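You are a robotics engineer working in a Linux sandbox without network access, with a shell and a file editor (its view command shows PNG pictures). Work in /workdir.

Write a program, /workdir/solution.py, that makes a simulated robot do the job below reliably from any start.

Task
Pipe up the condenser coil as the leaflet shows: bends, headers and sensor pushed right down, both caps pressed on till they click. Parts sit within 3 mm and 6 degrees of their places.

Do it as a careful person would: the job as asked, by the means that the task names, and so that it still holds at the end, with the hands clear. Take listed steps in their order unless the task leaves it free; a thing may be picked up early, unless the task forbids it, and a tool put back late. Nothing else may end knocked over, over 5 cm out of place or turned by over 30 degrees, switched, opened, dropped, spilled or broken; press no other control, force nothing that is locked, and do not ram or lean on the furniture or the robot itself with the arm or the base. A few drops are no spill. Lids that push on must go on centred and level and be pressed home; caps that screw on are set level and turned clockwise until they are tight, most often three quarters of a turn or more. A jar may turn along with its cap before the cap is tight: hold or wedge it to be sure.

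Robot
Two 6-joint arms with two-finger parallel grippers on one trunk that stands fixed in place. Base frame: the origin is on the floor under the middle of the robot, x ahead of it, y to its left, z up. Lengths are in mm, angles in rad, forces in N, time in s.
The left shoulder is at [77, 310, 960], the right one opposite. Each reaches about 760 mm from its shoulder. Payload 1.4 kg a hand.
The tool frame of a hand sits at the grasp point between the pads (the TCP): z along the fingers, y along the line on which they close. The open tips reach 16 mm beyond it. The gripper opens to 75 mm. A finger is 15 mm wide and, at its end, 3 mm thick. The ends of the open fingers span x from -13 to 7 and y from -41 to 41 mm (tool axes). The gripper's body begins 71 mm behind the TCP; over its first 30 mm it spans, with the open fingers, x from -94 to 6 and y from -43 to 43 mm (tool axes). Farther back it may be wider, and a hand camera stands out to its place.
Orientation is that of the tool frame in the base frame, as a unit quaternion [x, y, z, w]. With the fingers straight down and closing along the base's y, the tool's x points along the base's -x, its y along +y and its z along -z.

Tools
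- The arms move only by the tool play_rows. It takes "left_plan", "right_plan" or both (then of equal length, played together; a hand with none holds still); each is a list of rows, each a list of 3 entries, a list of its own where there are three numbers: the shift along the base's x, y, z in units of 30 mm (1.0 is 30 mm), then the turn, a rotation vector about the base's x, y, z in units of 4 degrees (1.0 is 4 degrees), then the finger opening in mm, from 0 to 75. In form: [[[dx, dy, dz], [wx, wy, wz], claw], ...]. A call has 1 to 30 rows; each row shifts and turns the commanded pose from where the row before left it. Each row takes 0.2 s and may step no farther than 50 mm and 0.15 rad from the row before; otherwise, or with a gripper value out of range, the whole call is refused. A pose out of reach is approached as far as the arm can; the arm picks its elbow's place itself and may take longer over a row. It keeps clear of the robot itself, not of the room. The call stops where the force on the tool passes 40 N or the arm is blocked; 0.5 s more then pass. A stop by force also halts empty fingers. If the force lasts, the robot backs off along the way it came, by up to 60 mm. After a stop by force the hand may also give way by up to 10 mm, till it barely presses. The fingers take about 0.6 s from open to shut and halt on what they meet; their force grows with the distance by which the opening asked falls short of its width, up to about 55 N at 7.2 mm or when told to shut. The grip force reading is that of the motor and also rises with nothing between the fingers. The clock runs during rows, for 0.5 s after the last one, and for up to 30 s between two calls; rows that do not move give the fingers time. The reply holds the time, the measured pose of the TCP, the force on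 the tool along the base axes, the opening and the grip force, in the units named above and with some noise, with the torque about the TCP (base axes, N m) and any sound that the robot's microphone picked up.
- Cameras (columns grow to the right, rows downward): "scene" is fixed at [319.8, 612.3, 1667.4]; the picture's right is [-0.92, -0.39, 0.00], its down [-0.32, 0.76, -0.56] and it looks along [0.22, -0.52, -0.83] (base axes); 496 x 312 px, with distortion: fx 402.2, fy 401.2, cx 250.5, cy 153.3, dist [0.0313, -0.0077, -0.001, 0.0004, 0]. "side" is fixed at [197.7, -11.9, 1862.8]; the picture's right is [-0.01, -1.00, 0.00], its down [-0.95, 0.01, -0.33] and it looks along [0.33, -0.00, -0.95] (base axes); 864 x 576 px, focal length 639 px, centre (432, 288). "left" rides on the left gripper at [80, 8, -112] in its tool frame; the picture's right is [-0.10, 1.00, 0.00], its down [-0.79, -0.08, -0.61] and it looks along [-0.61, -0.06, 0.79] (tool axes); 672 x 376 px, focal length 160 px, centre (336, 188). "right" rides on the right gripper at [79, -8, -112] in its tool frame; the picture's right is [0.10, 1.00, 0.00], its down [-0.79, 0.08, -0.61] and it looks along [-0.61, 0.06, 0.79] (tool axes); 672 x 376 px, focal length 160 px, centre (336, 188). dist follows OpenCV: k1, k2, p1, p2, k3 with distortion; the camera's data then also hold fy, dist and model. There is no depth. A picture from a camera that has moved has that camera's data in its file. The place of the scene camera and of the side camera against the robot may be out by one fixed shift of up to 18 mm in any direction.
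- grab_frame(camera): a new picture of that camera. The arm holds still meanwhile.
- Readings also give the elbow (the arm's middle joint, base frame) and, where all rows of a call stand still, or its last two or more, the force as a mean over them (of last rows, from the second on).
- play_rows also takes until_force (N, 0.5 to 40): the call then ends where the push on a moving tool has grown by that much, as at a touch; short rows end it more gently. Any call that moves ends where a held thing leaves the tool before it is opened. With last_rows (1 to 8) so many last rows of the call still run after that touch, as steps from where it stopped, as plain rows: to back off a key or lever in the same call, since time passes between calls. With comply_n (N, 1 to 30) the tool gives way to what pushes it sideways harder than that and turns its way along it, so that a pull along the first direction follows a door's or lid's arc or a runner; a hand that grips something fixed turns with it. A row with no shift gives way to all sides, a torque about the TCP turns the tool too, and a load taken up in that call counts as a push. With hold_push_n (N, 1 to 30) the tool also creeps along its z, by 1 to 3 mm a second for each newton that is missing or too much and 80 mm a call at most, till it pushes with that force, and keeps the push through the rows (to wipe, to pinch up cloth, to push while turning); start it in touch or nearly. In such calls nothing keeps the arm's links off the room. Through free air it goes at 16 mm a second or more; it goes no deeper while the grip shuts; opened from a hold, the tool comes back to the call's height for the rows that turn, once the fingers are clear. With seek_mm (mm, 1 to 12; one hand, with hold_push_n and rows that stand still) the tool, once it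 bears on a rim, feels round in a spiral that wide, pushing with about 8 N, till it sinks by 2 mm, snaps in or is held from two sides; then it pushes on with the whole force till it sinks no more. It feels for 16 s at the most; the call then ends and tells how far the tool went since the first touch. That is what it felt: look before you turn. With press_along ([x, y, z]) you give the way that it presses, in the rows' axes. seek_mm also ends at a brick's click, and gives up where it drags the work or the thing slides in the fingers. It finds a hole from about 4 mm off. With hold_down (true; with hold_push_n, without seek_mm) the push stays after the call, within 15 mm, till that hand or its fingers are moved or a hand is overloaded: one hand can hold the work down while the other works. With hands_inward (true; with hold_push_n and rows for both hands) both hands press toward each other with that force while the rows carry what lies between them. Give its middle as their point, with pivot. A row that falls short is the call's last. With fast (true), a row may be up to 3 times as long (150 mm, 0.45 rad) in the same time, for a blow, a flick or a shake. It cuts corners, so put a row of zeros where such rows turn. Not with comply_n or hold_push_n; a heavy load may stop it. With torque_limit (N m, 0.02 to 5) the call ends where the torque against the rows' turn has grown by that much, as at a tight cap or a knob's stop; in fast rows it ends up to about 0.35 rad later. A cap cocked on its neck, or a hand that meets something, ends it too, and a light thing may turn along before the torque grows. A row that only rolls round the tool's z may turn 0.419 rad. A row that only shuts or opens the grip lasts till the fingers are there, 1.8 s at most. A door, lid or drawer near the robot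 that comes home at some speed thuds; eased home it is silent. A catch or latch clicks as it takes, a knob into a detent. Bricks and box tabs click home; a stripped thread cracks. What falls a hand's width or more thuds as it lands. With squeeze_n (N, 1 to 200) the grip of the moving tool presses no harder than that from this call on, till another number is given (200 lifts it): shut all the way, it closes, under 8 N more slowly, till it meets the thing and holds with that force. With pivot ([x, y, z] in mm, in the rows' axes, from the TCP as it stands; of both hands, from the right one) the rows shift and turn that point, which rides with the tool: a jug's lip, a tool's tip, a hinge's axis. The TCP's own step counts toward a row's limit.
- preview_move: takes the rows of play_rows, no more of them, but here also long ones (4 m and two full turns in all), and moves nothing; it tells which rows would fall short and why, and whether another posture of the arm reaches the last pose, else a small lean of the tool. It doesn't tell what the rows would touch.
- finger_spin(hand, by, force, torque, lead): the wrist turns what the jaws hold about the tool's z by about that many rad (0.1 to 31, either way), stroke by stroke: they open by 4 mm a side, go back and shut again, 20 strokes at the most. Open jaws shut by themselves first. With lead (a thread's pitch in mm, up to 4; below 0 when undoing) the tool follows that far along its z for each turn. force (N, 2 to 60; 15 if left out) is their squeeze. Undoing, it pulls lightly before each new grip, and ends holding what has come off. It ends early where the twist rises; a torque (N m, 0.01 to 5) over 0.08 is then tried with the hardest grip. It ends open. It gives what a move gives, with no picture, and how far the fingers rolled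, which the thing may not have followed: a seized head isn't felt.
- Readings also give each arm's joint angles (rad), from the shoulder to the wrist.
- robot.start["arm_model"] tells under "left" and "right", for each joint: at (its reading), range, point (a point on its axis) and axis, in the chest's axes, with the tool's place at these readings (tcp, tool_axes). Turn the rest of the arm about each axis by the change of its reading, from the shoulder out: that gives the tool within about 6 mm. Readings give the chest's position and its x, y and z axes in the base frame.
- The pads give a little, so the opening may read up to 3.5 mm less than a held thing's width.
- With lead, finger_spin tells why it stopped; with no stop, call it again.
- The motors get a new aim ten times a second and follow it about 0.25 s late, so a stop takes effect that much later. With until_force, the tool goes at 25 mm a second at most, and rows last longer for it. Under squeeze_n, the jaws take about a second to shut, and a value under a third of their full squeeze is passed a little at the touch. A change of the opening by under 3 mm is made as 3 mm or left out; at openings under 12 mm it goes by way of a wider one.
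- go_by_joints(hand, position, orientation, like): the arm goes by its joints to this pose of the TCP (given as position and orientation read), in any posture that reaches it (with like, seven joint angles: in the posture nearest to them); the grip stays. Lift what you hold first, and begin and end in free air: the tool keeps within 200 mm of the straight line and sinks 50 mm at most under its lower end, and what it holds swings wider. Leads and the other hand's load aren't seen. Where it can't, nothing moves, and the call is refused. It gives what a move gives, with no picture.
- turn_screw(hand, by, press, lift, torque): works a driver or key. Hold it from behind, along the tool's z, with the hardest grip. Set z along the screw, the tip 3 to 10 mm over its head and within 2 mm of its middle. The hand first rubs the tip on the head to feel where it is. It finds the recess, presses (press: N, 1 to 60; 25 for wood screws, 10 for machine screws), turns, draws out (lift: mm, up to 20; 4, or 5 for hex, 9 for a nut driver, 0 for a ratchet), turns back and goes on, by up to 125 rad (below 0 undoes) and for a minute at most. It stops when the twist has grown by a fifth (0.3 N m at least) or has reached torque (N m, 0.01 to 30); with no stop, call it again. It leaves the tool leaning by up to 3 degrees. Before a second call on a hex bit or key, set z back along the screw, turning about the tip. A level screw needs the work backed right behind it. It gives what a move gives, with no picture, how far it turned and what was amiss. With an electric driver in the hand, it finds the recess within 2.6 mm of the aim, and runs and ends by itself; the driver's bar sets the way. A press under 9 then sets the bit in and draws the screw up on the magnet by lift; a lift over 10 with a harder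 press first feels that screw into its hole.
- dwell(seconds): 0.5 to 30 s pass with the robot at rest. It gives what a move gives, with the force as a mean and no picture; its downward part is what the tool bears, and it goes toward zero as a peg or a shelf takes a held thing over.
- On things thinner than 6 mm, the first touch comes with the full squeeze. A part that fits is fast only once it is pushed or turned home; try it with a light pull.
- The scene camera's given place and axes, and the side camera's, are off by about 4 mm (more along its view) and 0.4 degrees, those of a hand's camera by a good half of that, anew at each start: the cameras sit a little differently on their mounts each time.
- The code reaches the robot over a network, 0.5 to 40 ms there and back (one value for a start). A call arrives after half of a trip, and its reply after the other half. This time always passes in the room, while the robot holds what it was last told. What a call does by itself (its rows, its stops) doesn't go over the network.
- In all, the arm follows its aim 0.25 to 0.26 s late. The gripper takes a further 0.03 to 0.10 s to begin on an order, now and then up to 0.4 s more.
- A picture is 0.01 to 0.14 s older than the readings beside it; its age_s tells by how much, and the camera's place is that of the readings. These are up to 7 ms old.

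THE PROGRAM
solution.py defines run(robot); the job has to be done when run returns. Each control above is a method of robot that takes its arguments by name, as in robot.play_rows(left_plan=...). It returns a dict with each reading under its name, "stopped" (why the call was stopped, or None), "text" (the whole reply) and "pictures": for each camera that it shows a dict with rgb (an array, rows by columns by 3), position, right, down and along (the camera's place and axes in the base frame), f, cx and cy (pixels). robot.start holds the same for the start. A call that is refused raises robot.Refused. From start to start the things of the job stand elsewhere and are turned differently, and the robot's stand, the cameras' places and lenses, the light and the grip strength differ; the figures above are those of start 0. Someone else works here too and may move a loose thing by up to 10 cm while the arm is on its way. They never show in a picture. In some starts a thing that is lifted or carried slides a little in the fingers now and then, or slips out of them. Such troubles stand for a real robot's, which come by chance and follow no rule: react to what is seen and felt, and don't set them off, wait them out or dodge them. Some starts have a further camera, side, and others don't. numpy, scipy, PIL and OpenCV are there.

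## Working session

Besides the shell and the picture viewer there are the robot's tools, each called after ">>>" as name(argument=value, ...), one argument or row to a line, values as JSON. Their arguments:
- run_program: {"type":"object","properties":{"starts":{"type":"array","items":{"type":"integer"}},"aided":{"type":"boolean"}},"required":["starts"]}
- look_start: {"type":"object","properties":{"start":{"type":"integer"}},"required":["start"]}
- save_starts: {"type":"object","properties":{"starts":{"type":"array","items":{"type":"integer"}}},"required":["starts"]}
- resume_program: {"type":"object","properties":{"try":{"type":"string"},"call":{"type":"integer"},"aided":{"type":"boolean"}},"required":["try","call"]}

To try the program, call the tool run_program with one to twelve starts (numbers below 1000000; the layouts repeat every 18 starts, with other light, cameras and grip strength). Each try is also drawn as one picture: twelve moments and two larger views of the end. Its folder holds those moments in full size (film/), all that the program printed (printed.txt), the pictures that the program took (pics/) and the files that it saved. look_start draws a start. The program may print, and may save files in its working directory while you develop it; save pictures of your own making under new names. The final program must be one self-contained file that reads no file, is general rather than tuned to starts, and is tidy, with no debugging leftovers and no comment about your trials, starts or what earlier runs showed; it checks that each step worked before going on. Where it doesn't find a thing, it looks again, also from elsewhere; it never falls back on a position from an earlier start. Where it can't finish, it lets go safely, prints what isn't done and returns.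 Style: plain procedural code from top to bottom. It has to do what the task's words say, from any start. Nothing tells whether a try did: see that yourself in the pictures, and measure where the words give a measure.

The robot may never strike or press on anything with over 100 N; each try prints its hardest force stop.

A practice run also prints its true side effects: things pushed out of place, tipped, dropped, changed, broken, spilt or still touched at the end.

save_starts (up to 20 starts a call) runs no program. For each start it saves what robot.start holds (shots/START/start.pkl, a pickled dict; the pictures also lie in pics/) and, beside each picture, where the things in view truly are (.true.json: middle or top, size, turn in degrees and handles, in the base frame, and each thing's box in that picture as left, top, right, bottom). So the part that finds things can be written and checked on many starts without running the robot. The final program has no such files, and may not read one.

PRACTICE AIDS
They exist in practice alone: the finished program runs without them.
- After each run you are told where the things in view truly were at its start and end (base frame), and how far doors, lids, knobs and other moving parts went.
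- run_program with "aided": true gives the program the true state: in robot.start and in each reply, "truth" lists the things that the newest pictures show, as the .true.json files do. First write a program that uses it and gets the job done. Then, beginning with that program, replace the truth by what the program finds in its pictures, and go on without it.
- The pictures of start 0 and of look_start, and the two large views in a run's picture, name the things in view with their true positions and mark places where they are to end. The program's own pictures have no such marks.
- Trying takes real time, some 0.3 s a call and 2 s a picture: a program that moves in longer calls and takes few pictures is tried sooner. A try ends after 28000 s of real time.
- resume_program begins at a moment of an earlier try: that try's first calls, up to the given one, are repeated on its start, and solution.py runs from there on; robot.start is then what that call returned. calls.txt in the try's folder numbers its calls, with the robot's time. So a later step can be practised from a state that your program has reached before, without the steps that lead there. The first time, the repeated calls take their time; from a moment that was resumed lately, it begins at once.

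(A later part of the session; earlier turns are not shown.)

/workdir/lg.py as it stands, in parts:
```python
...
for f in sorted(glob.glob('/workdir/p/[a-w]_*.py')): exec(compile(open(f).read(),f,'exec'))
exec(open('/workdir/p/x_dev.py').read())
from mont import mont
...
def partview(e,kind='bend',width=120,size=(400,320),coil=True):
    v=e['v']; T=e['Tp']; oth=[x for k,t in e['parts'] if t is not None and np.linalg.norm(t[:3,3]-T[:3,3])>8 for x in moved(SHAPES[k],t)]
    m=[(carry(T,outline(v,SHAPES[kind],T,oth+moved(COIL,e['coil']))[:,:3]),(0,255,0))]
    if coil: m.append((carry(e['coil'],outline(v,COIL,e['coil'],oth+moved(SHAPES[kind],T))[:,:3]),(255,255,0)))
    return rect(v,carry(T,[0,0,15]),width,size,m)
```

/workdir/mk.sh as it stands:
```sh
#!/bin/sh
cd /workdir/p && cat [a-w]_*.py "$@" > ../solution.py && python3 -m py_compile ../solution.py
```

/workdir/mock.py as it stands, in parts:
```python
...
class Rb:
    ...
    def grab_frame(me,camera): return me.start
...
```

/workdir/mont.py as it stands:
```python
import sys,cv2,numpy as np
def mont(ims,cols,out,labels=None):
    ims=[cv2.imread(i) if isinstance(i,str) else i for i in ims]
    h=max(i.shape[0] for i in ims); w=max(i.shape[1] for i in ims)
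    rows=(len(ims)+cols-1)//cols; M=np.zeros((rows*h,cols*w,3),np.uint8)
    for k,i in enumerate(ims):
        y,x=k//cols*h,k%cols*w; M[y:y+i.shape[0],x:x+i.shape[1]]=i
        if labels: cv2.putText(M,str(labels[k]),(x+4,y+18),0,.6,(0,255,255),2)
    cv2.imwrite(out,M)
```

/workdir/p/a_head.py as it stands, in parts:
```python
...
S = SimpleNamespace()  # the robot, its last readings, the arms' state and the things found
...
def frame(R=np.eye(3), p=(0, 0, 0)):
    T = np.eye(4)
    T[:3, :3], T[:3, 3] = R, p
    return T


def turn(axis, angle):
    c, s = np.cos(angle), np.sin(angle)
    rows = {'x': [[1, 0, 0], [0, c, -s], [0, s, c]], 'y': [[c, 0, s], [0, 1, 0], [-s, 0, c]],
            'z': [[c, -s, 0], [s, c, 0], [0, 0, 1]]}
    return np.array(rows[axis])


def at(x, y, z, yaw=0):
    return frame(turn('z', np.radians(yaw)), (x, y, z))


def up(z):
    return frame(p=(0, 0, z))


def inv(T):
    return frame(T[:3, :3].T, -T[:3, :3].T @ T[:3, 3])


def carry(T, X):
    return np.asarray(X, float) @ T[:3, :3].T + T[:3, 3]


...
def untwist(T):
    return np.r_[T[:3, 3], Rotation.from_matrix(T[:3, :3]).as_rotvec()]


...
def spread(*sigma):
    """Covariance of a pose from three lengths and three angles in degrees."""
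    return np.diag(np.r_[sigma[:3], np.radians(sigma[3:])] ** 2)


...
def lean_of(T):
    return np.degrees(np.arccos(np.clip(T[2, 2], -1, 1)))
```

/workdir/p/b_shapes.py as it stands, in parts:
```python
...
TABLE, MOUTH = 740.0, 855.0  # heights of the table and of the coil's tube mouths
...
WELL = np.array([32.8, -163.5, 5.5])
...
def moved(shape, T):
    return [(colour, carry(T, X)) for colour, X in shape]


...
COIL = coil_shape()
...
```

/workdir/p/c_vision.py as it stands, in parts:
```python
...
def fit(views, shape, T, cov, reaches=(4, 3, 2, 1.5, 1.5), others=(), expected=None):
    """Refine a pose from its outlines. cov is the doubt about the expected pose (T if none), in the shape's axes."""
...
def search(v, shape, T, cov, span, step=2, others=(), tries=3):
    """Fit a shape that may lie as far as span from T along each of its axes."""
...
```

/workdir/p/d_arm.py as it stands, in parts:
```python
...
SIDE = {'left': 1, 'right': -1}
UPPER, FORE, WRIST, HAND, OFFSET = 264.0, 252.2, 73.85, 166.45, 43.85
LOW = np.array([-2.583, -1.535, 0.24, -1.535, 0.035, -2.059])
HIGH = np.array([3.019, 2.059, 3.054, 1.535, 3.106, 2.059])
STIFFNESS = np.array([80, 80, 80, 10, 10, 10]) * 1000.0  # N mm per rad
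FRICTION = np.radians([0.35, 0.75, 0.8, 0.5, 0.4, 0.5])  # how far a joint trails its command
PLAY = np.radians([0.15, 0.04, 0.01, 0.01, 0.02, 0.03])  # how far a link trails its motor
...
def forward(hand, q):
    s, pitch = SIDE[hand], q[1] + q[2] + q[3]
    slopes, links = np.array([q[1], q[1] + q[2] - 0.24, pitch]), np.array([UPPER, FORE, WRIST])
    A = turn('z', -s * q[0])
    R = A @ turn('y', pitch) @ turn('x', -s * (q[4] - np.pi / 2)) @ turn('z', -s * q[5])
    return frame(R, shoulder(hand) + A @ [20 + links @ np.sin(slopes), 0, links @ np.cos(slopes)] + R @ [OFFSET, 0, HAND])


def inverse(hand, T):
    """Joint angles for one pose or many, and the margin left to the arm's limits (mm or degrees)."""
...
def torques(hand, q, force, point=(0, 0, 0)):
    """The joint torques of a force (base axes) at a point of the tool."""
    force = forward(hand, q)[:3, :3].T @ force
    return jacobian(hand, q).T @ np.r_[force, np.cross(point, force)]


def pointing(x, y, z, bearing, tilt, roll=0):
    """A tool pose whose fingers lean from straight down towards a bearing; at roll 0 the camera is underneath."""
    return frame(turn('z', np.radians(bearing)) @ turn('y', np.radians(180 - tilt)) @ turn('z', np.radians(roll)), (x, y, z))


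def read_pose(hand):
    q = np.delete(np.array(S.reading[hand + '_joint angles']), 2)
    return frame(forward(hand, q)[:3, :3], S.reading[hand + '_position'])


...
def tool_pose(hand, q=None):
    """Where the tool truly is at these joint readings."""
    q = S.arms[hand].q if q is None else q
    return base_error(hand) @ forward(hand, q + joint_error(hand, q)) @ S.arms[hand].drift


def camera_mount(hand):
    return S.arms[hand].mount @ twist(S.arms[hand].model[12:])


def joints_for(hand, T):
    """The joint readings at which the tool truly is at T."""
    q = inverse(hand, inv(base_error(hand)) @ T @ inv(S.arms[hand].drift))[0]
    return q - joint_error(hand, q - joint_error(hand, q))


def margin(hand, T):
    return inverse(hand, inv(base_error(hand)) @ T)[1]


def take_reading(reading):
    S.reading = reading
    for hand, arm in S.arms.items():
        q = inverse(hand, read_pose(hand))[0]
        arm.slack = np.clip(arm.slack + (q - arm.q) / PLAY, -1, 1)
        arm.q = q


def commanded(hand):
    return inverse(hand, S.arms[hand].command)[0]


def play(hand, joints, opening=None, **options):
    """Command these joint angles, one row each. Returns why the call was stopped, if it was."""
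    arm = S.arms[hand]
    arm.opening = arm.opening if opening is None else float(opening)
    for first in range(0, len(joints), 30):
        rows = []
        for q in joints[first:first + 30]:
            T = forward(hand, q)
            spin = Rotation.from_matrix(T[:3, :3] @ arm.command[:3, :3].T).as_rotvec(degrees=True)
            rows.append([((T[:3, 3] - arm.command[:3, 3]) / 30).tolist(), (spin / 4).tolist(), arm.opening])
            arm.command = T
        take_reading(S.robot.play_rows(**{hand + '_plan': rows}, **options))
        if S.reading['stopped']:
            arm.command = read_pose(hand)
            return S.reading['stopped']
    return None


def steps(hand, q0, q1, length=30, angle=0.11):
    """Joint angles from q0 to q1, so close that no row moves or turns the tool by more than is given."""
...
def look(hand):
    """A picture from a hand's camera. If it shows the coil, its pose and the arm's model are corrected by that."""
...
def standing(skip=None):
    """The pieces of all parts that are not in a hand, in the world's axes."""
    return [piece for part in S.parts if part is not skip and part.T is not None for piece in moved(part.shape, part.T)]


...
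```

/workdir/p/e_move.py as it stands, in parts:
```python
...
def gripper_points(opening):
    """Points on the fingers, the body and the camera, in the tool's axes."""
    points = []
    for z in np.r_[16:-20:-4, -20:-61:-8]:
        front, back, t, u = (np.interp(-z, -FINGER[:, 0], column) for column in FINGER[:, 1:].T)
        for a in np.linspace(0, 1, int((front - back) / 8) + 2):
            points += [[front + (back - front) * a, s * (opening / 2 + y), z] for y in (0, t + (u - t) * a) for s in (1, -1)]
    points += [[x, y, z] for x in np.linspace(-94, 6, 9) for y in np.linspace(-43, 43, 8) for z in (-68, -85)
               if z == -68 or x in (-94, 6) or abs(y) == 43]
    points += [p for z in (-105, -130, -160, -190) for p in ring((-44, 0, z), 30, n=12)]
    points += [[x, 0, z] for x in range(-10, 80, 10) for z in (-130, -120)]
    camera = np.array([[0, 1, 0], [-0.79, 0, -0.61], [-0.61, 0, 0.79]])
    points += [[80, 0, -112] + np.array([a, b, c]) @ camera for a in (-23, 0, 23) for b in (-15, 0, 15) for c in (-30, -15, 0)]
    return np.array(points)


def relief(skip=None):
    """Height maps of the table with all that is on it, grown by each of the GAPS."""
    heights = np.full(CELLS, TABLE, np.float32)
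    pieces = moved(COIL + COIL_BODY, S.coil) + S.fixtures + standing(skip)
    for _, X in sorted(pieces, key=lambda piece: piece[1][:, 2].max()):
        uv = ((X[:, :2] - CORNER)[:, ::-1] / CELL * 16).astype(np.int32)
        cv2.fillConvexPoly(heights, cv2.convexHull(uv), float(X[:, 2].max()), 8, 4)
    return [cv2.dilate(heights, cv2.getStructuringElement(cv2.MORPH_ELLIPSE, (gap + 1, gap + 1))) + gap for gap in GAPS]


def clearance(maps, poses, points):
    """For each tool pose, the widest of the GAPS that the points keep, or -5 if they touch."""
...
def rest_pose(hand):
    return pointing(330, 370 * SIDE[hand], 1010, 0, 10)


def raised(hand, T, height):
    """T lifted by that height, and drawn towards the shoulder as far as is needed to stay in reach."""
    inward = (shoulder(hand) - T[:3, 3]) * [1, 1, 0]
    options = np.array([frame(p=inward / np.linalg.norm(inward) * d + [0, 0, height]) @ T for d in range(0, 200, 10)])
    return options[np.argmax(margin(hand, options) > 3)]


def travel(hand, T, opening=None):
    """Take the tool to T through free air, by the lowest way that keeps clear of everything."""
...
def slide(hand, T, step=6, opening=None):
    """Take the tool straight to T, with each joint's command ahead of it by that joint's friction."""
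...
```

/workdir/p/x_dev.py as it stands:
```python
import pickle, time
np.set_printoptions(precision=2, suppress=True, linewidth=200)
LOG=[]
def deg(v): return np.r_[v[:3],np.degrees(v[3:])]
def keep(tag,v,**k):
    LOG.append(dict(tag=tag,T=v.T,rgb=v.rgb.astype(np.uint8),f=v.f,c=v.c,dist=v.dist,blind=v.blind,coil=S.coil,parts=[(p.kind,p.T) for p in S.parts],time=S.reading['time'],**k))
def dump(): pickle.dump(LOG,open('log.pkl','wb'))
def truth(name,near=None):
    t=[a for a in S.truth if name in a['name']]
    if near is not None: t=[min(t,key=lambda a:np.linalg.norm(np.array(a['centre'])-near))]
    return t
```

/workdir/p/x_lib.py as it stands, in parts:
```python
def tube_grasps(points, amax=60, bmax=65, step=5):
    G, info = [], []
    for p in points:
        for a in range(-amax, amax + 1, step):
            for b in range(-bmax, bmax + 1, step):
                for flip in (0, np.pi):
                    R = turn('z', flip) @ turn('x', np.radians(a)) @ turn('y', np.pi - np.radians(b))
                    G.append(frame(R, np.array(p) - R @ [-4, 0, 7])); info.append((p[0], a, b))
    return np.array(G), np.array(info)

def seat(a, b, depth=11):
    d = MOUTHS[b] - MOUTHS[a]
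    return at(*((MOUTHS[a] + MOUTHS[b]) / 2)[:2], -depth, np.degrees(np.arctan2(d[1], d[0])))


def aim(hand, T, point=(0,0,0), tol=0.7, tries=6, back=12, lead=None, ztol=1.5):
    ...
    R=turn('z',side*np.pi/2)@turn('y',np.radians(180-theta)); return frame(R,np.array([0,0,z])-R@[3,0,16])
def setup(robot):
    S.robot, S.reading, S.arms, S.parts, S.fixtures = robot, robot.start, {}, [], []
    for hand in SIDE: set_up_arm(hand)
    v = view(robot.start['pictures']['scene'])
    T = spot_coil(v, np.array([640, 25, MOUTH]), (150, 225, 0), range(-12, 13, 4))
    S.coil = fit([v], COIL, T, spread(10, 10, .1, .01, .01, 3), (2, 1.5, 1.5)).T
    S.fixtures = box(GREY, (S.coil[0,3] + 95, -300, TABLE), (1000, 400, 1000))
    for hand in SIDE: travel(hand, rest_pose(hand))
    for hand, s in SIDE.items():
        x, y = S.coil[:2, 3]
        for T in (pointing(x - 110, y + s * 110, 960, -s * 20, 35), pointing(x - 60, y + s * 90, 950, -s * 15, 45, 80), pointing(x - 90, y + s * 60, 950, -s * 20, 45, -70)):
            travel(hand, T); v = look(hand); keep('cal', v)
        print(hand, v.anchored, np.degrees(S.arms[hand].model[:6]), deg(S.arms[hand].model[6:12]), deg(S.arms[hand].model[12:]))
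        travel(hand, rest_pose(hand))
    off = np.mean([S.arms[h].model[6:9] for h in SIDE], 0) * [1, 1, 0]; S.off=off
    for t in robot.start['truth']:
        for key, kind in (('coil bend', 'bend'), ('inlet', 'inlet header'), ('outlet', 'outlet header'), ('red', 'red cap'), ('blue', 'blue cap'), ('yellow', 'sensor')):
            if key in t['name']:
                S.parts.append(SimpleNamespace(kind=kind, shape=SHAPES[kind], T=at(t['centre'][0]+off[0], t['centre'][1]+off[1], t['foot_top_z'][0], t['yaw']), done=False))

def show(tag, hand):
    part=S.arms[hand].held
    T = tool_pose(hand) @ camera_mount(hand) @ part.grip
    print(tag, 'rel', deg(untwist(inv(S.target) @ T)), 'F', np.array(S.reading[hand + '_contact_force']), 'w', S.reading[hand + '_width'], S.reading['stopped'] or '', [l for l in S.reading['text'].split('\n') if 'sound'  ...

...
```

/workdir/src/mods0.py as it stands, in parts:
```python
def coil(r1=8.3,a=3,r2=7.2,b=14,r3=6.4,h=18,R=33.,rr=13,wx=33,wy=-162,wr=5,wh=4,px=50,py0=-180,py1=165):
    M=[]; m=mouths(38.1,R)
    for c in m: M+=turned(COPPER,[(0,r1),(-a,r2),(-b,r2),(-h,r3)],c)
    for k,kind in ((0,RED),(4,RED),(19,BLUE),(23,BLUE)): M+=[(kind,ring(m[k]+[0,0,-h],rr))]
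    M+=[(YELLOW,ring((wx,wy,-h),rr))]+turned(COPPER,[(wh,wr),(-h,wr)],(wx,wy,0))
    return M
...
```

View /workdir/v/a.png

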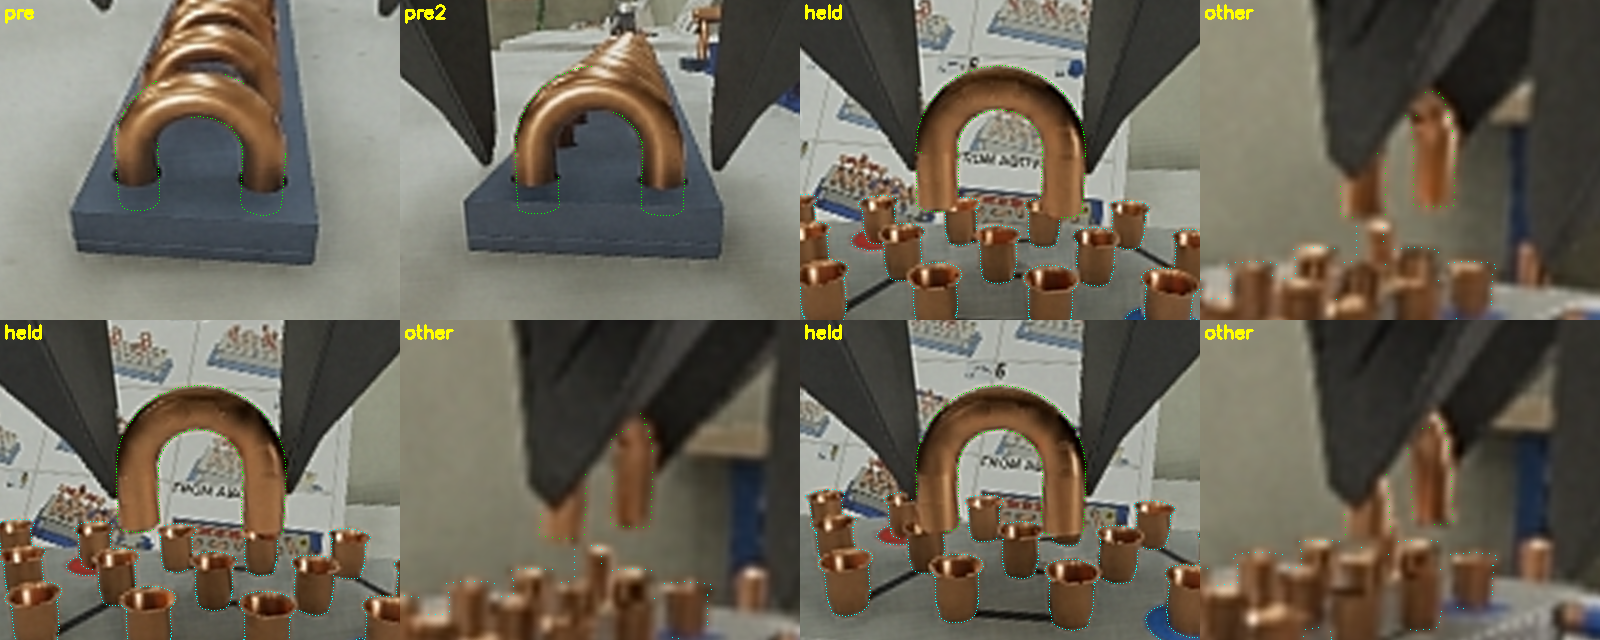

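```bash
cd /workdir/p && python3 - <<'EOF'
s=open('d_arm.py').read()
s=s.replace("""        q = inverse(hand, read_pose(hand))[0]
        arm.slack = np.clip(arm.slack + (q - arm.q) / PLAY, -1, 1)
        arm.q = q
""","""        arm.q = inverse(hand, read_pose(hand))[0]
        arm.slack = np.clip((commanded(hand) - arm.q) / np.radians(0.1), -1, 1)
""")
s=s.replace("            T = forward(hand, q)\n            spin","            T = forward(hand, np.clip(q, LOW + [0, 0, 0.05, 0, 0, 0], HIGH))\n            spin")
open('d_arm.py','w').write(s)
s=open('e_move.py').read()
s=s.replace("(-105, -130, -160, -190)","(-105, -130, -160, -190, -220)")
s+='''def aim(hand, T, point, within=1.2, tries=5, back=8):
    """Bring a point of the tool to where it is at T. The joints stick, so each try comes down afresh from above."""
    arm = S.arms[hand]
    way = joints_for(hand, T) - joints_for(hand, up(back) @ T)
    arm.slack = sense = np.where(way < 0, -1.0, 1.0)
    goal, lead, way = joints_for(hand, T), sense * FRICTION, sense * np.maximum(abs(way), FRICTION)
    for attempt in range(tries):
        start = goal - way - sense * FRICTION
        play(hand, steps(hand, commanded(hand), start, 8) + [start] + [goal + lead - way * a for a in (1, 0.66, 0.33, 0)])
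        miss = carry(tool_pose(hand), point) - carry(T, point)
        note('aim', miss)
        if np.linalg.norm(miss * [1, 1, 0.6]) < within * (1 + attempt / 8):
            break
        lead = lead + np.clip(goal - arm.q, -2 * FRICTION, 2 * FRICTION) / (attempt + 1.2)
    return np.linalg.norm(miss)


def sink(hand, depth):
    """Go on downward from where aim() ended, so that each joint keeps its lead."""
    here, command = tool_pose(hand), commanded(hand)
    start = joints_for(hand, here)
    return play(hand, [command + joints_for(hand, up(-z) @ here) - start for z in np.linspace(0, depth, int(depth / 2) + 2)[1:]])


def push(hand, force, point):
    """Press straight down at a point of the tool: each joint is commanded as far ahead as it will yield."""
    arm = S.arms[hand]
    load = torques(hand, arm.q, [0, 0, -force], point) / STIFFNESS
    way = steps(hand, commanded(hand), arm.q + load + FRICTION * np.clip(load / FRICTION, -1, 1), 8, 0.04)
    return play(hand, way + way[-1:])


def relax(hand):
    """Take the push off."""
    for _ in range(2):
        play(hand, steps(hand, commanded(hand), S.arms[hand].q, 12, 0.05))


def set_fingers(hand, opening, **options):
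    play(hand, [commanded(hand)] * 2, opening, **options)
    return S.reading[hand + '_width']


'''
open('e_move.py','w').write(s)
EOF
cat > g_grasp.py <<'EOF'
# ---------------------------------------------------------------- choosing a grasp

TIP = np.array([3.0, 0, 16])  # the corner of the fingertips that is lowest when the camera is underneath
PAD = np.array([-4.0, 0, 7])  # the middle of the pads' ends


def grasp(R, spot, point, width, cost=0.0):
    """The tool turned by R in a part's axes, with a point of the tool at a spot of the part."""
    return SimpleNamespace(T=frame(R, np.subtract(spot, R @ point)), width=width, cost=cost)


def pinches(bearings, tilts, height, width, cost=0.0):
    """Grasps of something upright, with a level closing axis and the fingertips at that height."""
    return [grasp(pointing(0, 0, 0, b, t)[:3, :3], (0, 0, height), TIP, width, cost + 0.2 * abs(t - 35))
            for b in bearings for t in tilts]


def tube_grasps(spots, cants, leans, width):
    """Grasps of a tube along x, with the closing axis canted round the tube and the fingers leaning along it."""
    return [grasp(turn('z', side) @ turn('x', np.radians(a)) @ turn('y', np.radians(180 - b)), spot, PAD, width,
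                  0.15 * np.hypot(a, b) + 0.1 * abs(spot[0]))
            for spot in spots for a in cants for b in leans for side in (0, np.pi)]


def header_grasps(r, stub):
    spots = [(x, 0, 60) for x in (-55, -35, 35, 55)]
    return (pinches(range(0, 360, 6), range(20, 70, 4), 75, 2 * stub)
            + tube_grasps(spots, range(-48, 49, 6), range(-30, 61, 6), 2 * r))


GRASPS = {
    'bend': pinches((90, -90), range(14, 60, 2), 13, 50.8) + tube_grasps([(0, 0, 36.65)], [0], range(-30, 64, 3), 12.7),
    'inlet header': header_grasps(9.5, 7.9),
    'outlet header': header_grasps(7.94, 6.35),
    'red cap': pinches(range(0, 360, 5), range(10, 60, 2), 5, 22),
    'blue cap': pinches(range(0, 360, 5), range(10, 60, 2), 5, 18),
    'sensor': pinches(range(0, 360, 5), range(10, 66, 3), 29, 16),
}
TURNS = {'bend': (0, 180), 'inlet header': (0, 180), 'outlet header': (0, 180)}  # the rest is round


def fitness(hand, poses, maps, opening, lifts=(0, 20)):
    """How well tool poses suit an arm, by its reach and by the room round the fingers; far below 0 if not at all."""
    reach = np.min([margin(hand, up(z) @ poses) for z in lifts], 0)
    wrist = poses[:, :3, 3] + poses[:, :3, :3] @ [-OFFSET, 0, -HAND]
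    merit = np.full(len(poses), -1000.0)
    ok = (reach > 2) & (wrist[:, 1] * SIDE[hand] > -80)
    gaps = clearance(maps, poses[ok], gripper_points(opening))
    merit[ok] = np.interp(reach[ok], [2, 8, 20], [0, 20, 30]) + np.interp(gaps, [-5, 0, 2, 4, 8], [-1000, -25, 0, 15, 22])
    return merit


def plan(parts, seat):
    """The best part, hand and grasp for a seat, and the way round in which the part is to sit there."""
    kind, options = parts[0].kind, []
    grasps = GRASPS[kind]
    poses, widths, costs = (np.array([getattr(g, name) for g in grasps]) for name in ('T', 'width', 'cost'))
    before, after = relief(), relief(extra=moved(parts[0].shape, seat))
    for hand in SIDE:
        def rate(T, maps, useful):
            merit = np.full(len(grasps), -1000.0)
            for width in set(widths[useful]):
                some = useful & (widths == width)
                merit[some] = fitness(hand, T @ poses[some], maps, width + CLEAR)
            return merit
        for part in parts:
            taking = rate(part.T, before, np.ones(len(grasps), bool))
            for angle in TURNS.get(kind, range(0, 360, 10)):
                target = seat @ at(0, 0, 0, angle)
                merit = taking + rate(target, after, taking > -100) - costs + 15 * part.loose
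                best = merit.argmax()
                options.append(SimpleNamespace(merit=merit[best], part=part, hand=hand, grasp=grasps[best], target=target))
    best = max(options, key=lambda option: option.merit)
    return best if best.merit > -100 else None


CLEAR = 16  # how much wider than a part the fingers open


EOF
python3 - <<'EOF'
s=open('e_move.py').read()
s=s.replace("def relief(skip=None):","def relief(extra=()):").replace("S.fixtures + standing(skip)","S.fixtures + standing() + list(extra)")
open('e_move.py','w').write(s)
s=open('x_lib.py').read()
a=s.index('def tube_grasps'); b=s.index('def seat'); c=s.index('def aim'); d=s.index('def setup'); e=s.index('def show')
s=s[b:c]+s[d:e].replace("done=False","done=False, loose=t['foot_top_z'][0]<742")
open('x_lib.py','w').write(s)
open('x_dev.py','a').write('''def note(*a): print('   ',*[round(float(x),2) if isinstance(x,(float,np.floating)) else x for x in a])
''')
EOF
cat > x4.py <<'EOF'
KEY={'bend':'coil bend','inlet header':'inlet','outlet header':'outlet','red cap':'red','blue cap':'blue','sensor':'yellow'}
def tell(tag,kind,near):
    S.truth=S.robot.grab_frame(camera='scene')['truth']
    if not truth(KEY[kind]): S.truth=S.robot.grab_frame(camera='side')['truth']
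    if not truth(KEY[kind]): return
    t=truth(KEY[kind], near - S.off)[0]; print('  ',tag, 'TRUTH', t['centre'], t['yaw'], t['tilt'], t['foot_top_z'])
def sounds(): return [l for l in S.reading['text'].split('\n') if not l.startswith(('left','right','chest','time','truth'))]
def part_pose(hand): return tool_pose(hand) @ camera_mount(hand) @ S.arms[hand].held.grip
def do(kind,seat_,mouth,spots,forces):
    parts=[p for p in S.parts if p.kind==kind and not p.done]; t=time.process_time(); o=plan(parts,seat_)
    if not o: print('NO PLAN',kind); return
    hand,part,g=o.hand,o.part,o.grasp; arm=S.arms[hand]
    print('PLAN',kind,hand,round(o.merit),'tilt',round(180-lean_of(g.T)),'cant',round(np.degrees(np.arcsin(g.T[2,1]))),g.T[:3,3],g.width,round(time.process_time()-t,1))
    travel(hand, raised(hand,part.T@g.T,35), g.width+CLEAR)
    v = look(hand); f = search(v, part.shape, part.T, spread(8, 8, 1, .3, .3, 4), (14, 14, 0), others=standing(part)); keep('pre', v, Tp=f.T,kind=kind)
    note('found', v.anchored, f.score, f.count, deg(untwist(inv(part.T) @ f.T))); part.T = f.T
    aim(hand, part.T @ g.T, PAD)
    v = look(hand); f = fit([v], part.shape, part.T, spread(1.5, 1.5, 1, .3, .3, 1), others=standing(part)); keep('pre2', v, Tp=f.T,kind=kind)
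    note('found', v.anchored, f.score, f.count, deg(untwist(inv(part.T) @ f.T))); part.T = f.T
    w=set_fingers(hand,0); note('grasp err',w, deg(untwist(inv(part.T) @ tool_pose(hand)@inv(g.T))))
    part.grip = inv(tool_pose(hand) @ camera_mount(hand)) @ part.T; arm.held = part; part.T = None
    slide(hand, up(22) @ tool_pose(hand),3)
    depth=mouth-o.target[2,3]
    def goal(z): return up(z+depth)@o.target @ inv(part.grip) @ inv(camera_mount(hand))
    def show(tag): note(tag,deg(untwist(inv(up(depth)@o.target)@part_pose(hand))),np.array(S.reading[hand+'_contact_force']),*sounds())
    travel(hand, goal(15))
    v = look(hand); f = fit([v], part.shape, v.T @ part.grip, spread(1.5, 1.5, 1.5, 3, 3, 3), others=standing()+moved(COIL,S.coil)); keep('held', v, Tp=f.T,kind=kind)
    note('held', v.anchored, f.score, f.count, deg(untwist(inv(v.T @ part.grip) @ f.T)), deg(np.sqrt(np.diag(f.cov)))); part.grip = inv(v.T) @ f.T
    foot = (camera_mount(hand) @ part.grip)[:3, 3]
    aim(hand,goal(3),foot); show('hover'); tell('hover',kind,seat_[:3,3])
    sink(hand,9); show('sunk')
    for F in (3,6,10): push(hand,F,foot); show('F%d'%F)
    tell('pushed',kind,seat_[:3,3]); relax(hand); show('relaxed'); keep('in',look(hand),Tp=part_pose(hand),kind=kind)
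    part.T=part_pose(hand); part.done=True; set_fingers(hand,g.width+CLEAR-4); arm.held=None; slide(hand,up(25)@tool_pose(hand),4); tell('free',kind,seat_[:3,3])
    v=look(hand); f=fit([v],part.shape,part.T,spread(1,1,4,3,3,1),others=standing(part)+moved(COIL,S.coil)); keep('free',v,Tp=f.T,kind=kind); part.T=f.T
    note('seen',f.score,f.count,deg(untwist(inv(up(depth)@o.target)@f.T)))
    for spot in spots:
        p=carry(part.T,spot); poses=np.array([grasp(pointing(0,0,0,b,t)[:3,:3],p,TIP,0).T for b in range(-60,61,10) for t in range(10,70,2)])
        m=fitness(hand,up(5)@poses,relief(),0,(-5,10)); lever=np.array([np.abs(torques(hand,inverse(hand,T)[0],[0,0,-1],TIP)[3:]).max() if x>-100 else 999 for T,x in zip(poses,m)]); k=(m-lever*.7).argmax(); T=poses[k]
        note('press',m[k],lever[k],180-lean_of(T),margin(hand,T))
        set_fingers(hand,0); travel(hand,up(15)@T); aim(hand,up(3)@T,TIP); sink(hand,5)
        for F in forces:
            st=push(hand,F,TIP); note('F',F,carry(tool_pose(hand),TIP)-p,np.array(S.reading[hand+'_contact_force']),*sounds())
            if st: break
        relax(hand); slide(hand,up(20)@tool_pose(hand),4); tell('pressed',kind,seat_[:3,3])
        v=look(hand); f=fit([v],part.shape,part.T,spread(1,1,4,3,3,1),others=standing(part)+moved(COIL,S.coil)); keep('pressed',v,Tp=f.T,kind=kind); part.T=f.T
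        note('seen',f.score,f.count,deg(untwist(inv(up(depth)@o.target)@f.T)))
    travel(hand,rest_pose(hand)); return part
def run(robot):
  setup(robot)
  try:
    for pair in ((1,2),(8,16)): do('bend',S.coil@seat(*pair,12),MOUTH,[(0,0,43)],(3,10,16))
    H={}
    for kind,pair,r in (('inlet header',(0,4),9.5),('outlet header',(19,23),8)): H[kind]=do(kind,S.coil@seat(*pair,12),MOUTH,[(70,0,60+r),(-70,0,60+r)],(3,10,16))
    for kind,h in (('red cap','inlet header'),('blue cap','outlet header')):
        if H[h]: T=at(*carry(H[h].T,(0,0,96-14))); do(kind,T,T[2,3]+14,[(0,0,18)],(3,6,9,12,14,16,18,20,22,25))
    do('sensor',S.coil@at(*WELL)@up(-22),MOUTH+WELL[2],[(0,0,54)],(3,10,16))
  finally: dump()
EOF
../mk.sh x_dev.py x_lib.py x4.py
```

```text
(no output)
```

>>> run_program(
  starts=[17],
  aided=true,
)

```text
start 17: the program ran to its end; ended at 607 s after 355 calls; force stops 0; side effects: none; picture: runs/011_start17/film.png
truly, at the start (base frame, mm): copper coil bend middle [454.0, 315.0, 766.0], turned 0.0 degrees; copper coil bend middle [454.0, 273.0, 766.0], turned 0.0 degrees; copper coil bend middle [454.0, 231.0, 766.0], turned 0.0 degrees; copper coil bend middle [454.0, 189.0, 766.0], turned 0.0 degrees; copper coil bend middle [454.0, 147.0, 766.0], turned 0.0 degrees; copper coil bend middle [454.0, 105.0, 766.0], turned 0.0 degrees; copper coil bend middle [454.0, 63.0, 766.0], turned 0.0 degrees; copper coil bend middle [454.0, 21.0, 766.0], turned 0.0 degrees; copper coil bend middle [455.0, -21.0, 766.0], turned 0.0 degrees; copper coil bend middle [488.0, -82.0, 761.0], turned -140.0 degrees; inlet header middle [659.0, 355.0, 793.0], turned -29.0 degrees; outlet header middle [635.0, -218.0, 793.0], turned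 7.0 degrees; yellow coil sensor middle [482.0, -248.0, 767.0], turned 65.0 degrees; red header cap middle [637.0, 464.0, 749.0], turned -9.0 degrees; blue header cap middle [560.0, -435.0, 749.0], turned -165.0 degrees; sensor holder block middle [570.0, -295.0, 747.0], turned -90.0 degrees
truly, at the end (base frame, mm): copper coil bend middle [588.0, 184.0, 862.0], turned -30.0 degrees; copper coil bend middle [452.0, 273.0, 766.0], turned 0.0 degrees; copper coil bend middle [453.0, 231.0, 766.0], turned 0.0 degrees; copper coil bend middle [453.0, 189.0, 766.0], turned 0.0 degrees; copper coil bend middle [453.0, 147.0, 766.0], turned 0.0 degrees; copper coil bend middle [453.0, 105.0, 766.0], turned 0.0 degrees; copper coil bend middle [454.0, 63.0, 766.0], turned 0.0 degrees; copper coil bend middle [454.0, 22.0, 766.0], turned 2.0 degrees; copper coil bend middle [453.0, -21.0, 766.0], turned 0.0 degrees; copper coil bend middle [638.0, 136.0, 862.0], turned -90.0 degrees; inlet header middle [639.0, 113.0, 895.0], turned -88.0 degrees; outlet header middle [577.0, 2.0, 889.0], turned 90.0 degrees; yellow coil sensor middle [485.0, -223.0, 748.0], turned -14.0 degrees; red header cap middle [774.0, 152.0, 750.0], turned -95.0 degrees; blue header cap middle [502.0, 1.0, 749.0], turned -79.0 degrees; sensor holder block middle [570.0, -295.0, 747.0], turned -90.0 degrees
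2] stops so far: 4
    F 6 [-24.67 -13.4  -78.78] [-2.9 -2.4 -0.1] stops so far: 4
    F 9 [ -54.23  -24.57 -139.73] [-1.2 -1.1  0. ] stops so far: 4
    F 12 [ -88.55  -37.3  -199.56] [-3.3 -4.3  1.3] stops so far: 4
    F 14 [ -88.97  -35.65 -206.72] [-0.9 -0.9 14.7] stops so far: 4
    F 16 [ -89.7   -34.23 -207.87] [-0.9  0.  18.8] stops so far: 4
    F 18 [ -90.65  -32.81 -208.46] [-0.8  0.  20.3] stops so far: 4
    F 20 [ -90.52  -33.49 -209.04] [-0.3  0.4 23.3] stops so far: 4
    F 22 [ -90.06  -34.6  -209.9 ] [-1.1 -0.8 24.8] stops so far: 4
    F 25 [ -92.26  -34.23 -212.03] [-0.5  0.4 27. ] stops so far: 4
   pressed TRUTH [502.0, 1.0, 749.0] -79.0 90 [738.0, 760.0]
    seen 0.0 0 [-6.6  -2.72  3.34  0.72  2.85  1.61]
PLAN sensor right 112 tilt 37 cant 0 [-7.23  0.   43.58] 16 1.0
    found False 0.9 98 [ 5.81  6.77 -0.6  -0.   -0.   -0.19]
    aim [ 2.59  3.59 -7.33]
    aim [ 1.86 -2.9   0.07]
    aim [ 3.34 -1.87  1.08]
    aim [ 0.9  -2.97  0.37]
    aim [ 2.37 -1.78  0.76]
    found False 0.11 13 [-0.64  1.02 -0.46 -0.03 -0.01 -0.  ]
    grasp err 0.0 [ 0.08 -2.49 -0.32 -0.25  0.15 -0.3 ]
    held True 0.0 0 [ 0.   -0.03 -0.    0.08  0.01  0.  ] [1.5  1.47 1.5  2.89 3.   3.  ]
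    aim [ 1.1  -1.83 -9.18]
    aim [-0.72 -0.96 -5.16]
    aim [ 0.9  -0.81 -0.97]
    hover [ 0.9  -0.81  2.03 -0.03 -0.3  -0.02] [7.8 2.5 0. ] stops so far: 4
   hover TRUTH [485.0, -223.0, 748.0] -14.0 90 [738.0, 758.0]
    sunk [ 0.24 -1.2  -7.46 -0.06 -0.19 -0.02] [3.6 1.  0.5] stops so far: 4
    F3 [-14.24  -6.87 -31.94  -1.85   3.8    0.54] [-2.  -1.6  1.7] stops so far: 4
    F6 [-15.    -7.51 -34.7   -2.06   4.31   0.96] [-3.7 -1.7  7. ] stops so far: 4
    F10 [-15.64  -7.06 -36.39  -2.19   4.67   1.42] [-2.2  0.4 12.2] stops so far: 4
   pushed TRUTH [485.0, -223.0, 748.0] -14.0 90 [738.0, 758.0]
    relaxed [-11.58  -5.97 -30.01  -3.18   3.87   2.35] [1.4 1.  0.4] stops so far: 4
   free TRUTH [485.0, -223.0, 748.0] -14.0 90 [738.0, 758.0]
    seen 0.19 19 [-10.94  -7.12 -31.73  -1.4    3.61   2.11]
    press 43.97 91.12 42.0 23.59
    aim [  0.69  -1.72 -10.06]
    aim [3.43 0.37 3.02]
    aim [ 0.42 -0.71 -2.55]
    aim [ 0.03 -0.21  1.14]
    F 3 [-12.08  -6.83 -27.13] [-4.  -1.6 -0.3] stops so far: 4
    F 10 [-20.63 -11.73 -47.38] [-2.8 -1.1  9.6] stops so far: 4
    F 16 [-21.75 -14.23 -51.  ] [ 2.  -0.1 18.5] stops so far: 4
   pressed TRUTH [485.0, -223.0, 748.0] -14.0 90 [738.0, 758.0]
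    seen 0.0 0 [-10.93  -7.12 -31.75  -1.39   3.63   2.11]
```

```bash
cd /workdir && d=$(ls -d runs/* | tail -1); cut -c1-160 $d/printed.txt | grep -v '  aim' | head -150; python3 - <<EOF
exec(open('/workdir/lg.py').read())
L=load('$(basename $d)'); E=[e for e in L if 'Tp' in e and e['tag'] in ('pre2','held','free')]
mont([partview(e,e['kind'],260 if 'header' in e['kind'] else 100,(320,250)) for e in E],6,'v/a.png',[e['tag'] for e in E])
EOF
```

```text
left True [ 0.08 -0.02  0.43  0.89  1.34  0.95] [  6.32 -27.19  -1.76   0.    -1.04   0.12] [ 2.36  0.42  1.23  0.09 -0.06 -0.12]
right True [-0.15  0.39  1.33  0.9   0.07  3.48] [ 16.22 -24.19  -0.12  -0.18  -1.     0.09] [ 1.38  1.2  -1.71 -0.04  0.07  0.06]
PLAN bend left 108 tilt 36 cant 0 [-0.   -6.98 27.71] 50.8 0.5
    found True 0.59 163 [ 2.96 -4.19  0.28 -0.01  0.03 -0.82]
    found False 0.68 121 [-0.12  1.31  1.61 -0.03 -0.    0.07]
    grasp err 49.2 [ 0.03 -3.05 -2.72 -0.16  0.22  0.01]
    held True 0.58 137 [ 0.15  0.14 -0.71 -0.45 -0.46 -0.55] [0.2  0.74 0.33 2.26 0.78 1.53]
    hover [ 0.66 -0.42  3.39 -0.05 -0.16  0.14] [-0.2  0.4  0.7]
   hover TRUTH [634.0, 135.0, 879.0] -89.0 1 [857.0, 900.0]
    sunk [ 0.91  3.65 -2.64  0.98 -0.2   0.46] [-1.8  1.1  1.6]
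    F3 [ 1.7   3.09 -3.84  0.89 -0.09  0.27] [ 2.3 -0.3  6. ]
    F6 [ -0.24   3.01 -10.38   0.63  -0.02   0.21] [0.4 0.6 6.1]
    F10 [  0.37   1.15 -12.62   0.3   -0.14   0.16] [-1.1  0.3 11.5]
   pushed TRUTH [638.0, 136.0, 867.0] -89.0 1 [845.0, 888.0]
    relaxed [ 1.33  4.11 -7.75  1.3  -0.36  0.2 ] [ 3.2 -0.3  1.6]
   free TRUTH [638.0, 136.0, 862.0] -90.0 0 [841.0, 884.0]
    seen 0.79 131 [  0.16   3.85 -13.17   0.94   0.08   0.19]
    press 43.15 97.86 48.0 22.34
    F 3 [ 1.4  -1.02 -0.64] [ 0.4 -0.9  2.4]
    F 10 [ 4.1  -4.72 -9.65] [0.4 0.8 8.7]
    F 16 [14.2  -3.56 -4.46] [0.2 0.  0.1] stops so far: 1 stopped in row 8 (left hand): the arm was blocked (hand on something outside); the commanded pose is 
   pressed TRUTH [639.0, 136.0, 862.0] -90.0 0 [841.0, 884.0]
    seen 0.91 166 [ -0.77   3.63 -12.13   0.7   -1.89   0.46]
PLAN bend left 90 tilt 24 cant 0 [-6.5   0.   41.42] 12.7 0.4
    found True 0.82 180 [-5.35  2.24 -0.26 -0.04 -0.01 -0.49]
    found True 0.7 158 [-0.04  1.44 -0.02 -0.14 -0.01  0.29]
    grasp err 11.2 [-2.26 -1.04 -2.4   0.26  0.25 -0.75]
    held True 0.61 81 [ 0.35 -0.06  0.76  1.71  0.65  0.16] [1.23 0.46 0.76 0.76 1.78 1.06]
    hover [ 1.58 -2.28  3.46  0.64 -0.07 -0.56] [ 3.6 -1.1  0.4] stops so far: 1
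   hover TRUTH [585.0, 182.0, 880.0] -31.0 1 [858.0, 902.0]
    sunk [ 3.75 -0.85 -2.79  0.82 -0.61 -0.45] [ 7.  -1.4  1.5] stops so far: 1
    F3 [  2.68  -0.45 -13.     2.04  -0.05  -0.77] [ 1.7 -0.1  2.5] stops so far: 1
    F6 [  2.79  -0.15 -15.96   2.87   0.33  -0.71] [ 5.2 -1.3 12.2] stops so far: 1
    F10 [  1.44  -0.41 -17.4    3.78   0.87  -0.63] [ 0.8  0.  14.1] stops so far: 1
   pushed TRUTH [588.0, 183.0, 863.0] -31.0 4 [841.0, 885.0]
    relaxed [  3.42   0.36 -13.51   5.33   0.49  -0.3 ] [ 3.4 -1.2  2.7] stops so far: 1
   free TRUTH [589.0, 184.0, 862.0] -30.0 0 [841.0, 884.0]
    seen 0.78 127 [  3.02   0.83 -14.4    1.29  -0.08   0.45]
    press 44.97 54.56 34.0 25.36
    F 3 [-5.32 -5.7  -4.36] [-4.2  1.3  1.8] stops so far: 1
    F 10 [-30.95  -4.09 -46.22] [ 3.3 -2.   5. ] stops so far: 1
    F 16 [-33.    -5.55 -49.97] [ 0.8 -0.1 17.9] stops so far: 1
   pressed TRUTH [589.0, 183.0, 862.0] -31.0 0 [841.0, 884.0]
    seen 0.85 34 [  1.83   1.47 -13.45  -0.4   -3.16   0.52]
PLAN inlet header left 88 tilt 44 cant 0 [-5.99 -6.66 88.59] 15.8 0.2
    found True 0.6 431 [-9.13  0.78  1.03  0.06 -0.25 -0.42]
    found True 0.61 480 [ 0.31  0.65  0.42  0.12 -0.16 -0.28]
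    grasp err 15.0 [-0.91 -0.85 -1.34 -0.02  0.25  0.34]
    held True 0.79 600 [-0.15  1.71  0.64  0.91 -0.05 -0.58] [0.17 0.44 0.16 0.37 0.11 0.19]
    hover [-0.41 -0.56  1.38 -0.16  0.33 -0.11] [ 9.5 -1.2  2.1] stops so far: 1
   hover TRUTH [635.0, 118.0, 902.0] -89.0 2 [852.0, 951.0]
    sunk [ 1.14  1.6  -1.15  0.47  0.16 -0.11] [ 8.6 -1.2  4.6] stops so far: 1
    F3 [-0.53  1.45 -2.52  0.3   0.27  0.09] [ 2.6 -0.8  6.9] stops so far: 1
    F6 [ 0.83  0.65 -5.45  0.48  0.93 -0.18] [ 1.7 -1.8  7.5] stops so far: 1
    F10 [  1.83  -0.78 -10.3    0.42   1.77  -0.4 ] [-2.1 -1.4 10.7] stops so far: 1
   pushed TRUTH [637.0, 114.0, 896.0] -89.0 4 [842.0, 950.0]
    relaxed [ 5.08  3.71 -5.83  1.45  1.37 -0.48] [ 0.8 -0.6  0.1] stops so far: 1
   free TRUTH [634.0, 117.0, 889.0] -90.0 6 [841.0, 938.0]
    seen 0.16 109 [  3.72   3.51 -11.48   2.88   3.19  -1.25]
    press 40.66 104.98 68.0 18.37
    F 3 [ 3.12 -0.14  3.05] [-2.4  3.5  2.6] stops so far: 1
    F 10 [ 9.66 -1.75  8.  ] [ 1.9 -0.1 -0.5] stops so far: 2 stopped in row 9 (left hand): the arm was blocked (hand on something outside); the commanded pose 
   pressed TRUTH [633.0, 117.0, 889.0] -90.0 7 [841.0, 938.0]
    seen 0.39 242 [  3.46   3.19 -11.46   3.81   0.01  -0.97]
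    press 43.92 89.0 52.0 23.87
    F 3 [-16.59  -0.89 -32.67] [-0.3 -0.6  0.8] stops so far: 2
    F 10 [-22.01  -3.82 -46.56] [ 4.5 -1.1 12.2] stops so far: 2
    F 16 [-23.    -2.55 -52.25] [ 1.9 -0.5 17.7] stops so far: 2
   pressed TRUTH [642.0, 117.0, 889.0] -90.0 6 [841.0, 938.0]
    seen 0.44 259 [  3.78   4.13 -11.37  -1.33   0.33   0.27]
PLAN outlet header right 94 tilt 52 cant 0 [-10.23   3.33  87.21] 12.7 0.2
    found True 0.74 363 [-4.44  3.57  1.1  -0.18 -0.18  0.7 ]
    found True 0.69 449 [ 2.55 -1.46  0.22 -0.4  -0.02  0.47]
    grasp err 11.5 [-3.67  2.24 -2.09  0.31  0.17 -0.68]
    held True 0.65 250 [ 0.84 -0.52 -0.3  -1.14 -0.3  -0.1 ] [0.59 0.3  0.27 0.2  0.16 0.18]
    hover [-1.38  1.26 -1.56  0.31  0.11 -0.16] [-0.6 -0.5 -0.5] stops so far: 2
   hover TRUTH [569.0, -2.0, 901.0] 89.0 2 [853.0, 950.0]
    sunk [ 4.56 -2.61 -3.76 -0.61 -0.85  0.24] [ 4.5 -0.3  4.1] stops so far: 2
    F3 [  3.53  -1.73 -14.83  -0.73  -0.18   0.32] [-0.5  0.   2.4] stops so far: 2
    F6 [  0.83  -2.59 -17.41  -0.83  -0.29   0.05] [ 0.2 -0.3  8.5] stops so far: 2
    F10 [  1.23  -0.17 -19.72  -0.57  -0.22   0.14] [ 2.3  1.5 13.2] stops so far: 2
   pushed TRUTH [572.0, 2.0, 889.0] 90.0 0 [841.0, 937.0]
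    relaxed [  3.12  -4.18 -13.9   -1.69  -1.19   0.17] [3.5 0.1 2.9] stops so far: 2
   free TRUTH [572.0, 3.0, 889.0] 90.0 0 [841.0, 937.0]
    seen 0.73 273 [  5.68  -2.13 -13.6   -0.84  -0.84   0.58]
    press 45.0 134.15 62.0 25.37
    F 3 [ -9.19  -4.24 -21.76] [-3.1 -4.3  1.2] stops so far: 2
    F 10 [ -48.26  -32.45 -105.12] [-2. -2.  0.] stops so far: 2
    F 16 [ -79.59  -49.52 -160.34] [-2.  -2.4  8.9] stops so far: 2
   pressed TRUTH [577.0, 2.0, 889.0] 90.0 7 [841.0, 938.0]
    seen 0.34 55 [  4.91  -1.86 -12.89  -1.83  -1.39   0.23]
    press 41.49 74.03 32.0 21.8
    F 3 [-10.89  -8.96 -22.06] [-0.7 -0.5  0.3] stops so far: 2
    F 10 [-46.9 -30.  -76.4] [-3.3 -0.5  1. ] stops so far: 2
    F 16 [-54.72 -34.13 -86.53] [-6.1 -2.  14.4] stops so far: 2
   pressed TRUTH [577.0, 2.0, 889.0] 90.0 7 [841.0, 938.0]
    seen 1.0 1 [  4.92  -1.85 -12.07  -1.82  -0.77   0.24]
PLAN red cap left 107 tilt 44 cant 0 [-8.65  2.32 18.59] 22 0.5
    found False 0.94 85 [-4.75  2.73 -0.08  0.    0.01  0.23]
    found False 0.92 81 [ 0.45 -0.19  0.67  0.01 -0.   -0.  ]
    grasp err 20.0 [-0.27 -1.19 -1.53 -0.   -0.49 -1.22]
    held True 0.61 47 [-0.22 -1.16 -0.48  1.4   2.48  0.04] [1.28 0.6  0.47 1.73 2.19 2.99]
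    hover [ 2.28 10.17  3.96  1.85 -0.69  0.92] [7.7 1.8 2.2] stops so far: 2
   hover TRUTH [642.0, 125.0, 953.0] 1.0 3 [943.0, 963.0]
    sunk [ 4.77 10.76  2.38  1.93 -1.56  1.31] [1.3 4.5 2.6] stops so far: 2
    F3 [ -7.71  22.28 -22.85   5.39   2.34   1.21] [-3.   0.4  2.2] stops so far: 2
    F6 [ -8.97  21.72 -25.37   6.36   2.67   0.25] [-3.4  1.1  7.4] stops so far: 2
    F10 [ -2.62  22.95 -19.45   6.46   1.25   0.12] [-0.5 -0.6  0.3] stops so far: 3 stopped in row 6 (left hand): the arm was blocked (hand on something outsid
   pushed TRUTH [637.0, 134.0, 930.0] 0.0 5 [920.0, 940.0]
    relaxed [ -5.19  23.92 -22.96   6.63   2.07   0.09] [-2.2 -0.1  0.4] stops so far: 3
   free TRUTH [774.0, 152.0, 750.0] -95.0 87 [736.0, 765.0]
    seen 0.15 11 [ -5.19  21.79 -20.94   6.3    2.14  -0.1 ]
    press 27.96 108.43 54.0 23.16
    F 3 [ -4.93   1.8  -15.81] [ 3.3 -2.4  6.6] stops so far: 3
    F 6 [ -6.14   0.62 -17.31] [ 1.9 -2.1  8.9] stops so far: 3
    F 9 [ -6.57   2.44 -19.31] [-1.1  0.3 12. ] stops so far: 3
    F 12 [ -6.78   1.37 -20.5 ] [ 0.9 -1.7 15. ] stops so far: 3
    F 14 [  0.27  -1.08 -10.02] [ 0.7 -1.8  0.9] stops so far: 4 stopped in row 4 (left hand): the arm was blocked (hand on something outside); the commanded po
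   pressed TRUTH [774.0, 152.0, 750.0] -95.0 87 [736.0, 765.0]
    seen 0.08 3 [ -5.17  21.75 -20.55   6.27   2.18  -0.1 ]
PLAN blue cap right 108 tilt 40 cant 0 [ 5.65  5.65 19.19] 18 0.7
    found False 0.85 66 [ 2.8  -4.73  0.7   0.    0.01  0.05]
    found False 0.94 75 [ 0.63 -0.12 -0.47  0.01 -0.02  0.01]
    grasp err 17.2 [-0.46 -0.47 -2.25 -0.33  0.46 -0.06]
    held True 0.69 51 [ 0.6  -0.27 -0.94 -0.53 -0.35  0.01] [0.94 1.   0.6  2.4  2.3  2.98]
    hover [-0.45 -0.2   1.35  0.3  -0.   -0.08] [3.2 1.9 0.8] stops so far: 4
   hover TRUTH [572.0, 5.0, 949.0] 150.0 1 [940.0, 958.0]
    sunk [-0.24 -0.74 -1.68 -0.13  0.22 -0.12] [4.5 2.  3.5] stops so far: 4
    F3 [-1.46  0.41 -3.15 -0.12  0.54  0.32] [ 0.  -0.6  4.5] stops so far: 4
    F6 [-1.11  0.02 -4.58  0.18  0.74  0.89] [0.5 1.1 8.7] stops so far: 4
    F10 [-0.9   0.26 -6.79  0.63  0.96  1.36] [-1.4 -1.2 11. ] stops so far: 4
   pushed TRUTH [574.0, 5.0, 946.0] 151.0 2 [937.0, 955.0]
    relaxed [-7.37 -1.78 -2.24  0.1   2.74  1.62] [1.3 0.6 0.9] stops so far: 4
   free TRUTH [502.0, 1.0, 749.0] -79.0 90 [738.0, 760.0]
    seen 0.14 11 [-6.6  -2.72  3.34  0.72  2.85  1.61]
    press 45.0 119.51 62.0 27.96
    F 3 [ -6.52  -4.98 -30.04] [-1.8 -1.9 -0.2] stops so far: 4
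    F 6 [-24.67 -13.4  -78.78] [-2.9 -2.4 -0.1] stops so far: 4
    F 9 [ -54.23  -24.57 -139.73] [-1.2 -1.1  0. ] stops so far: 4
    F 12 [ -88.55  -37.3  -199.56] [-3.3 -4.3  1.3] stops so far: 4
    F 14 [ -88.97  -35.65 -206.72] [-0.9 -0.9 14.7] stops so far: 4
    F 16 [ -89.7   -34.23 -207.87] [-0.9  0.  18.8] stops so far: 4
    F 18 [ -90.65  -32.81 -208.46] [-0.8  0.  20.3] stops so far: 4
    F 20 [ -90.52  -33.49 -209.04] [-0.3  0.4 23.3] stops so far: 4
    F 22 [ -90.06  -34.6  -209.9 ] [-1.1 -0.8 24.8] stops so far: 4
    F 25 [ -92.26  -34.23 -212.03] [-0.5  0.4 27. ] stops so far: 4
   pressed TRUTH [502.0, 1.0, 749.0] -79.0 90 [738.0, 760.0]
    seen 0.0 0 [-6.6  -2.72  3.34  0.72  2.85  1.61]
PLAN sensor right 112 tilt 37 cant 0 [-7.23  0.   43.58] 16 1.0
    found False 0.9 98 [ 5.81  6.77 -0.6  -0.   -0.   -0.19]
```

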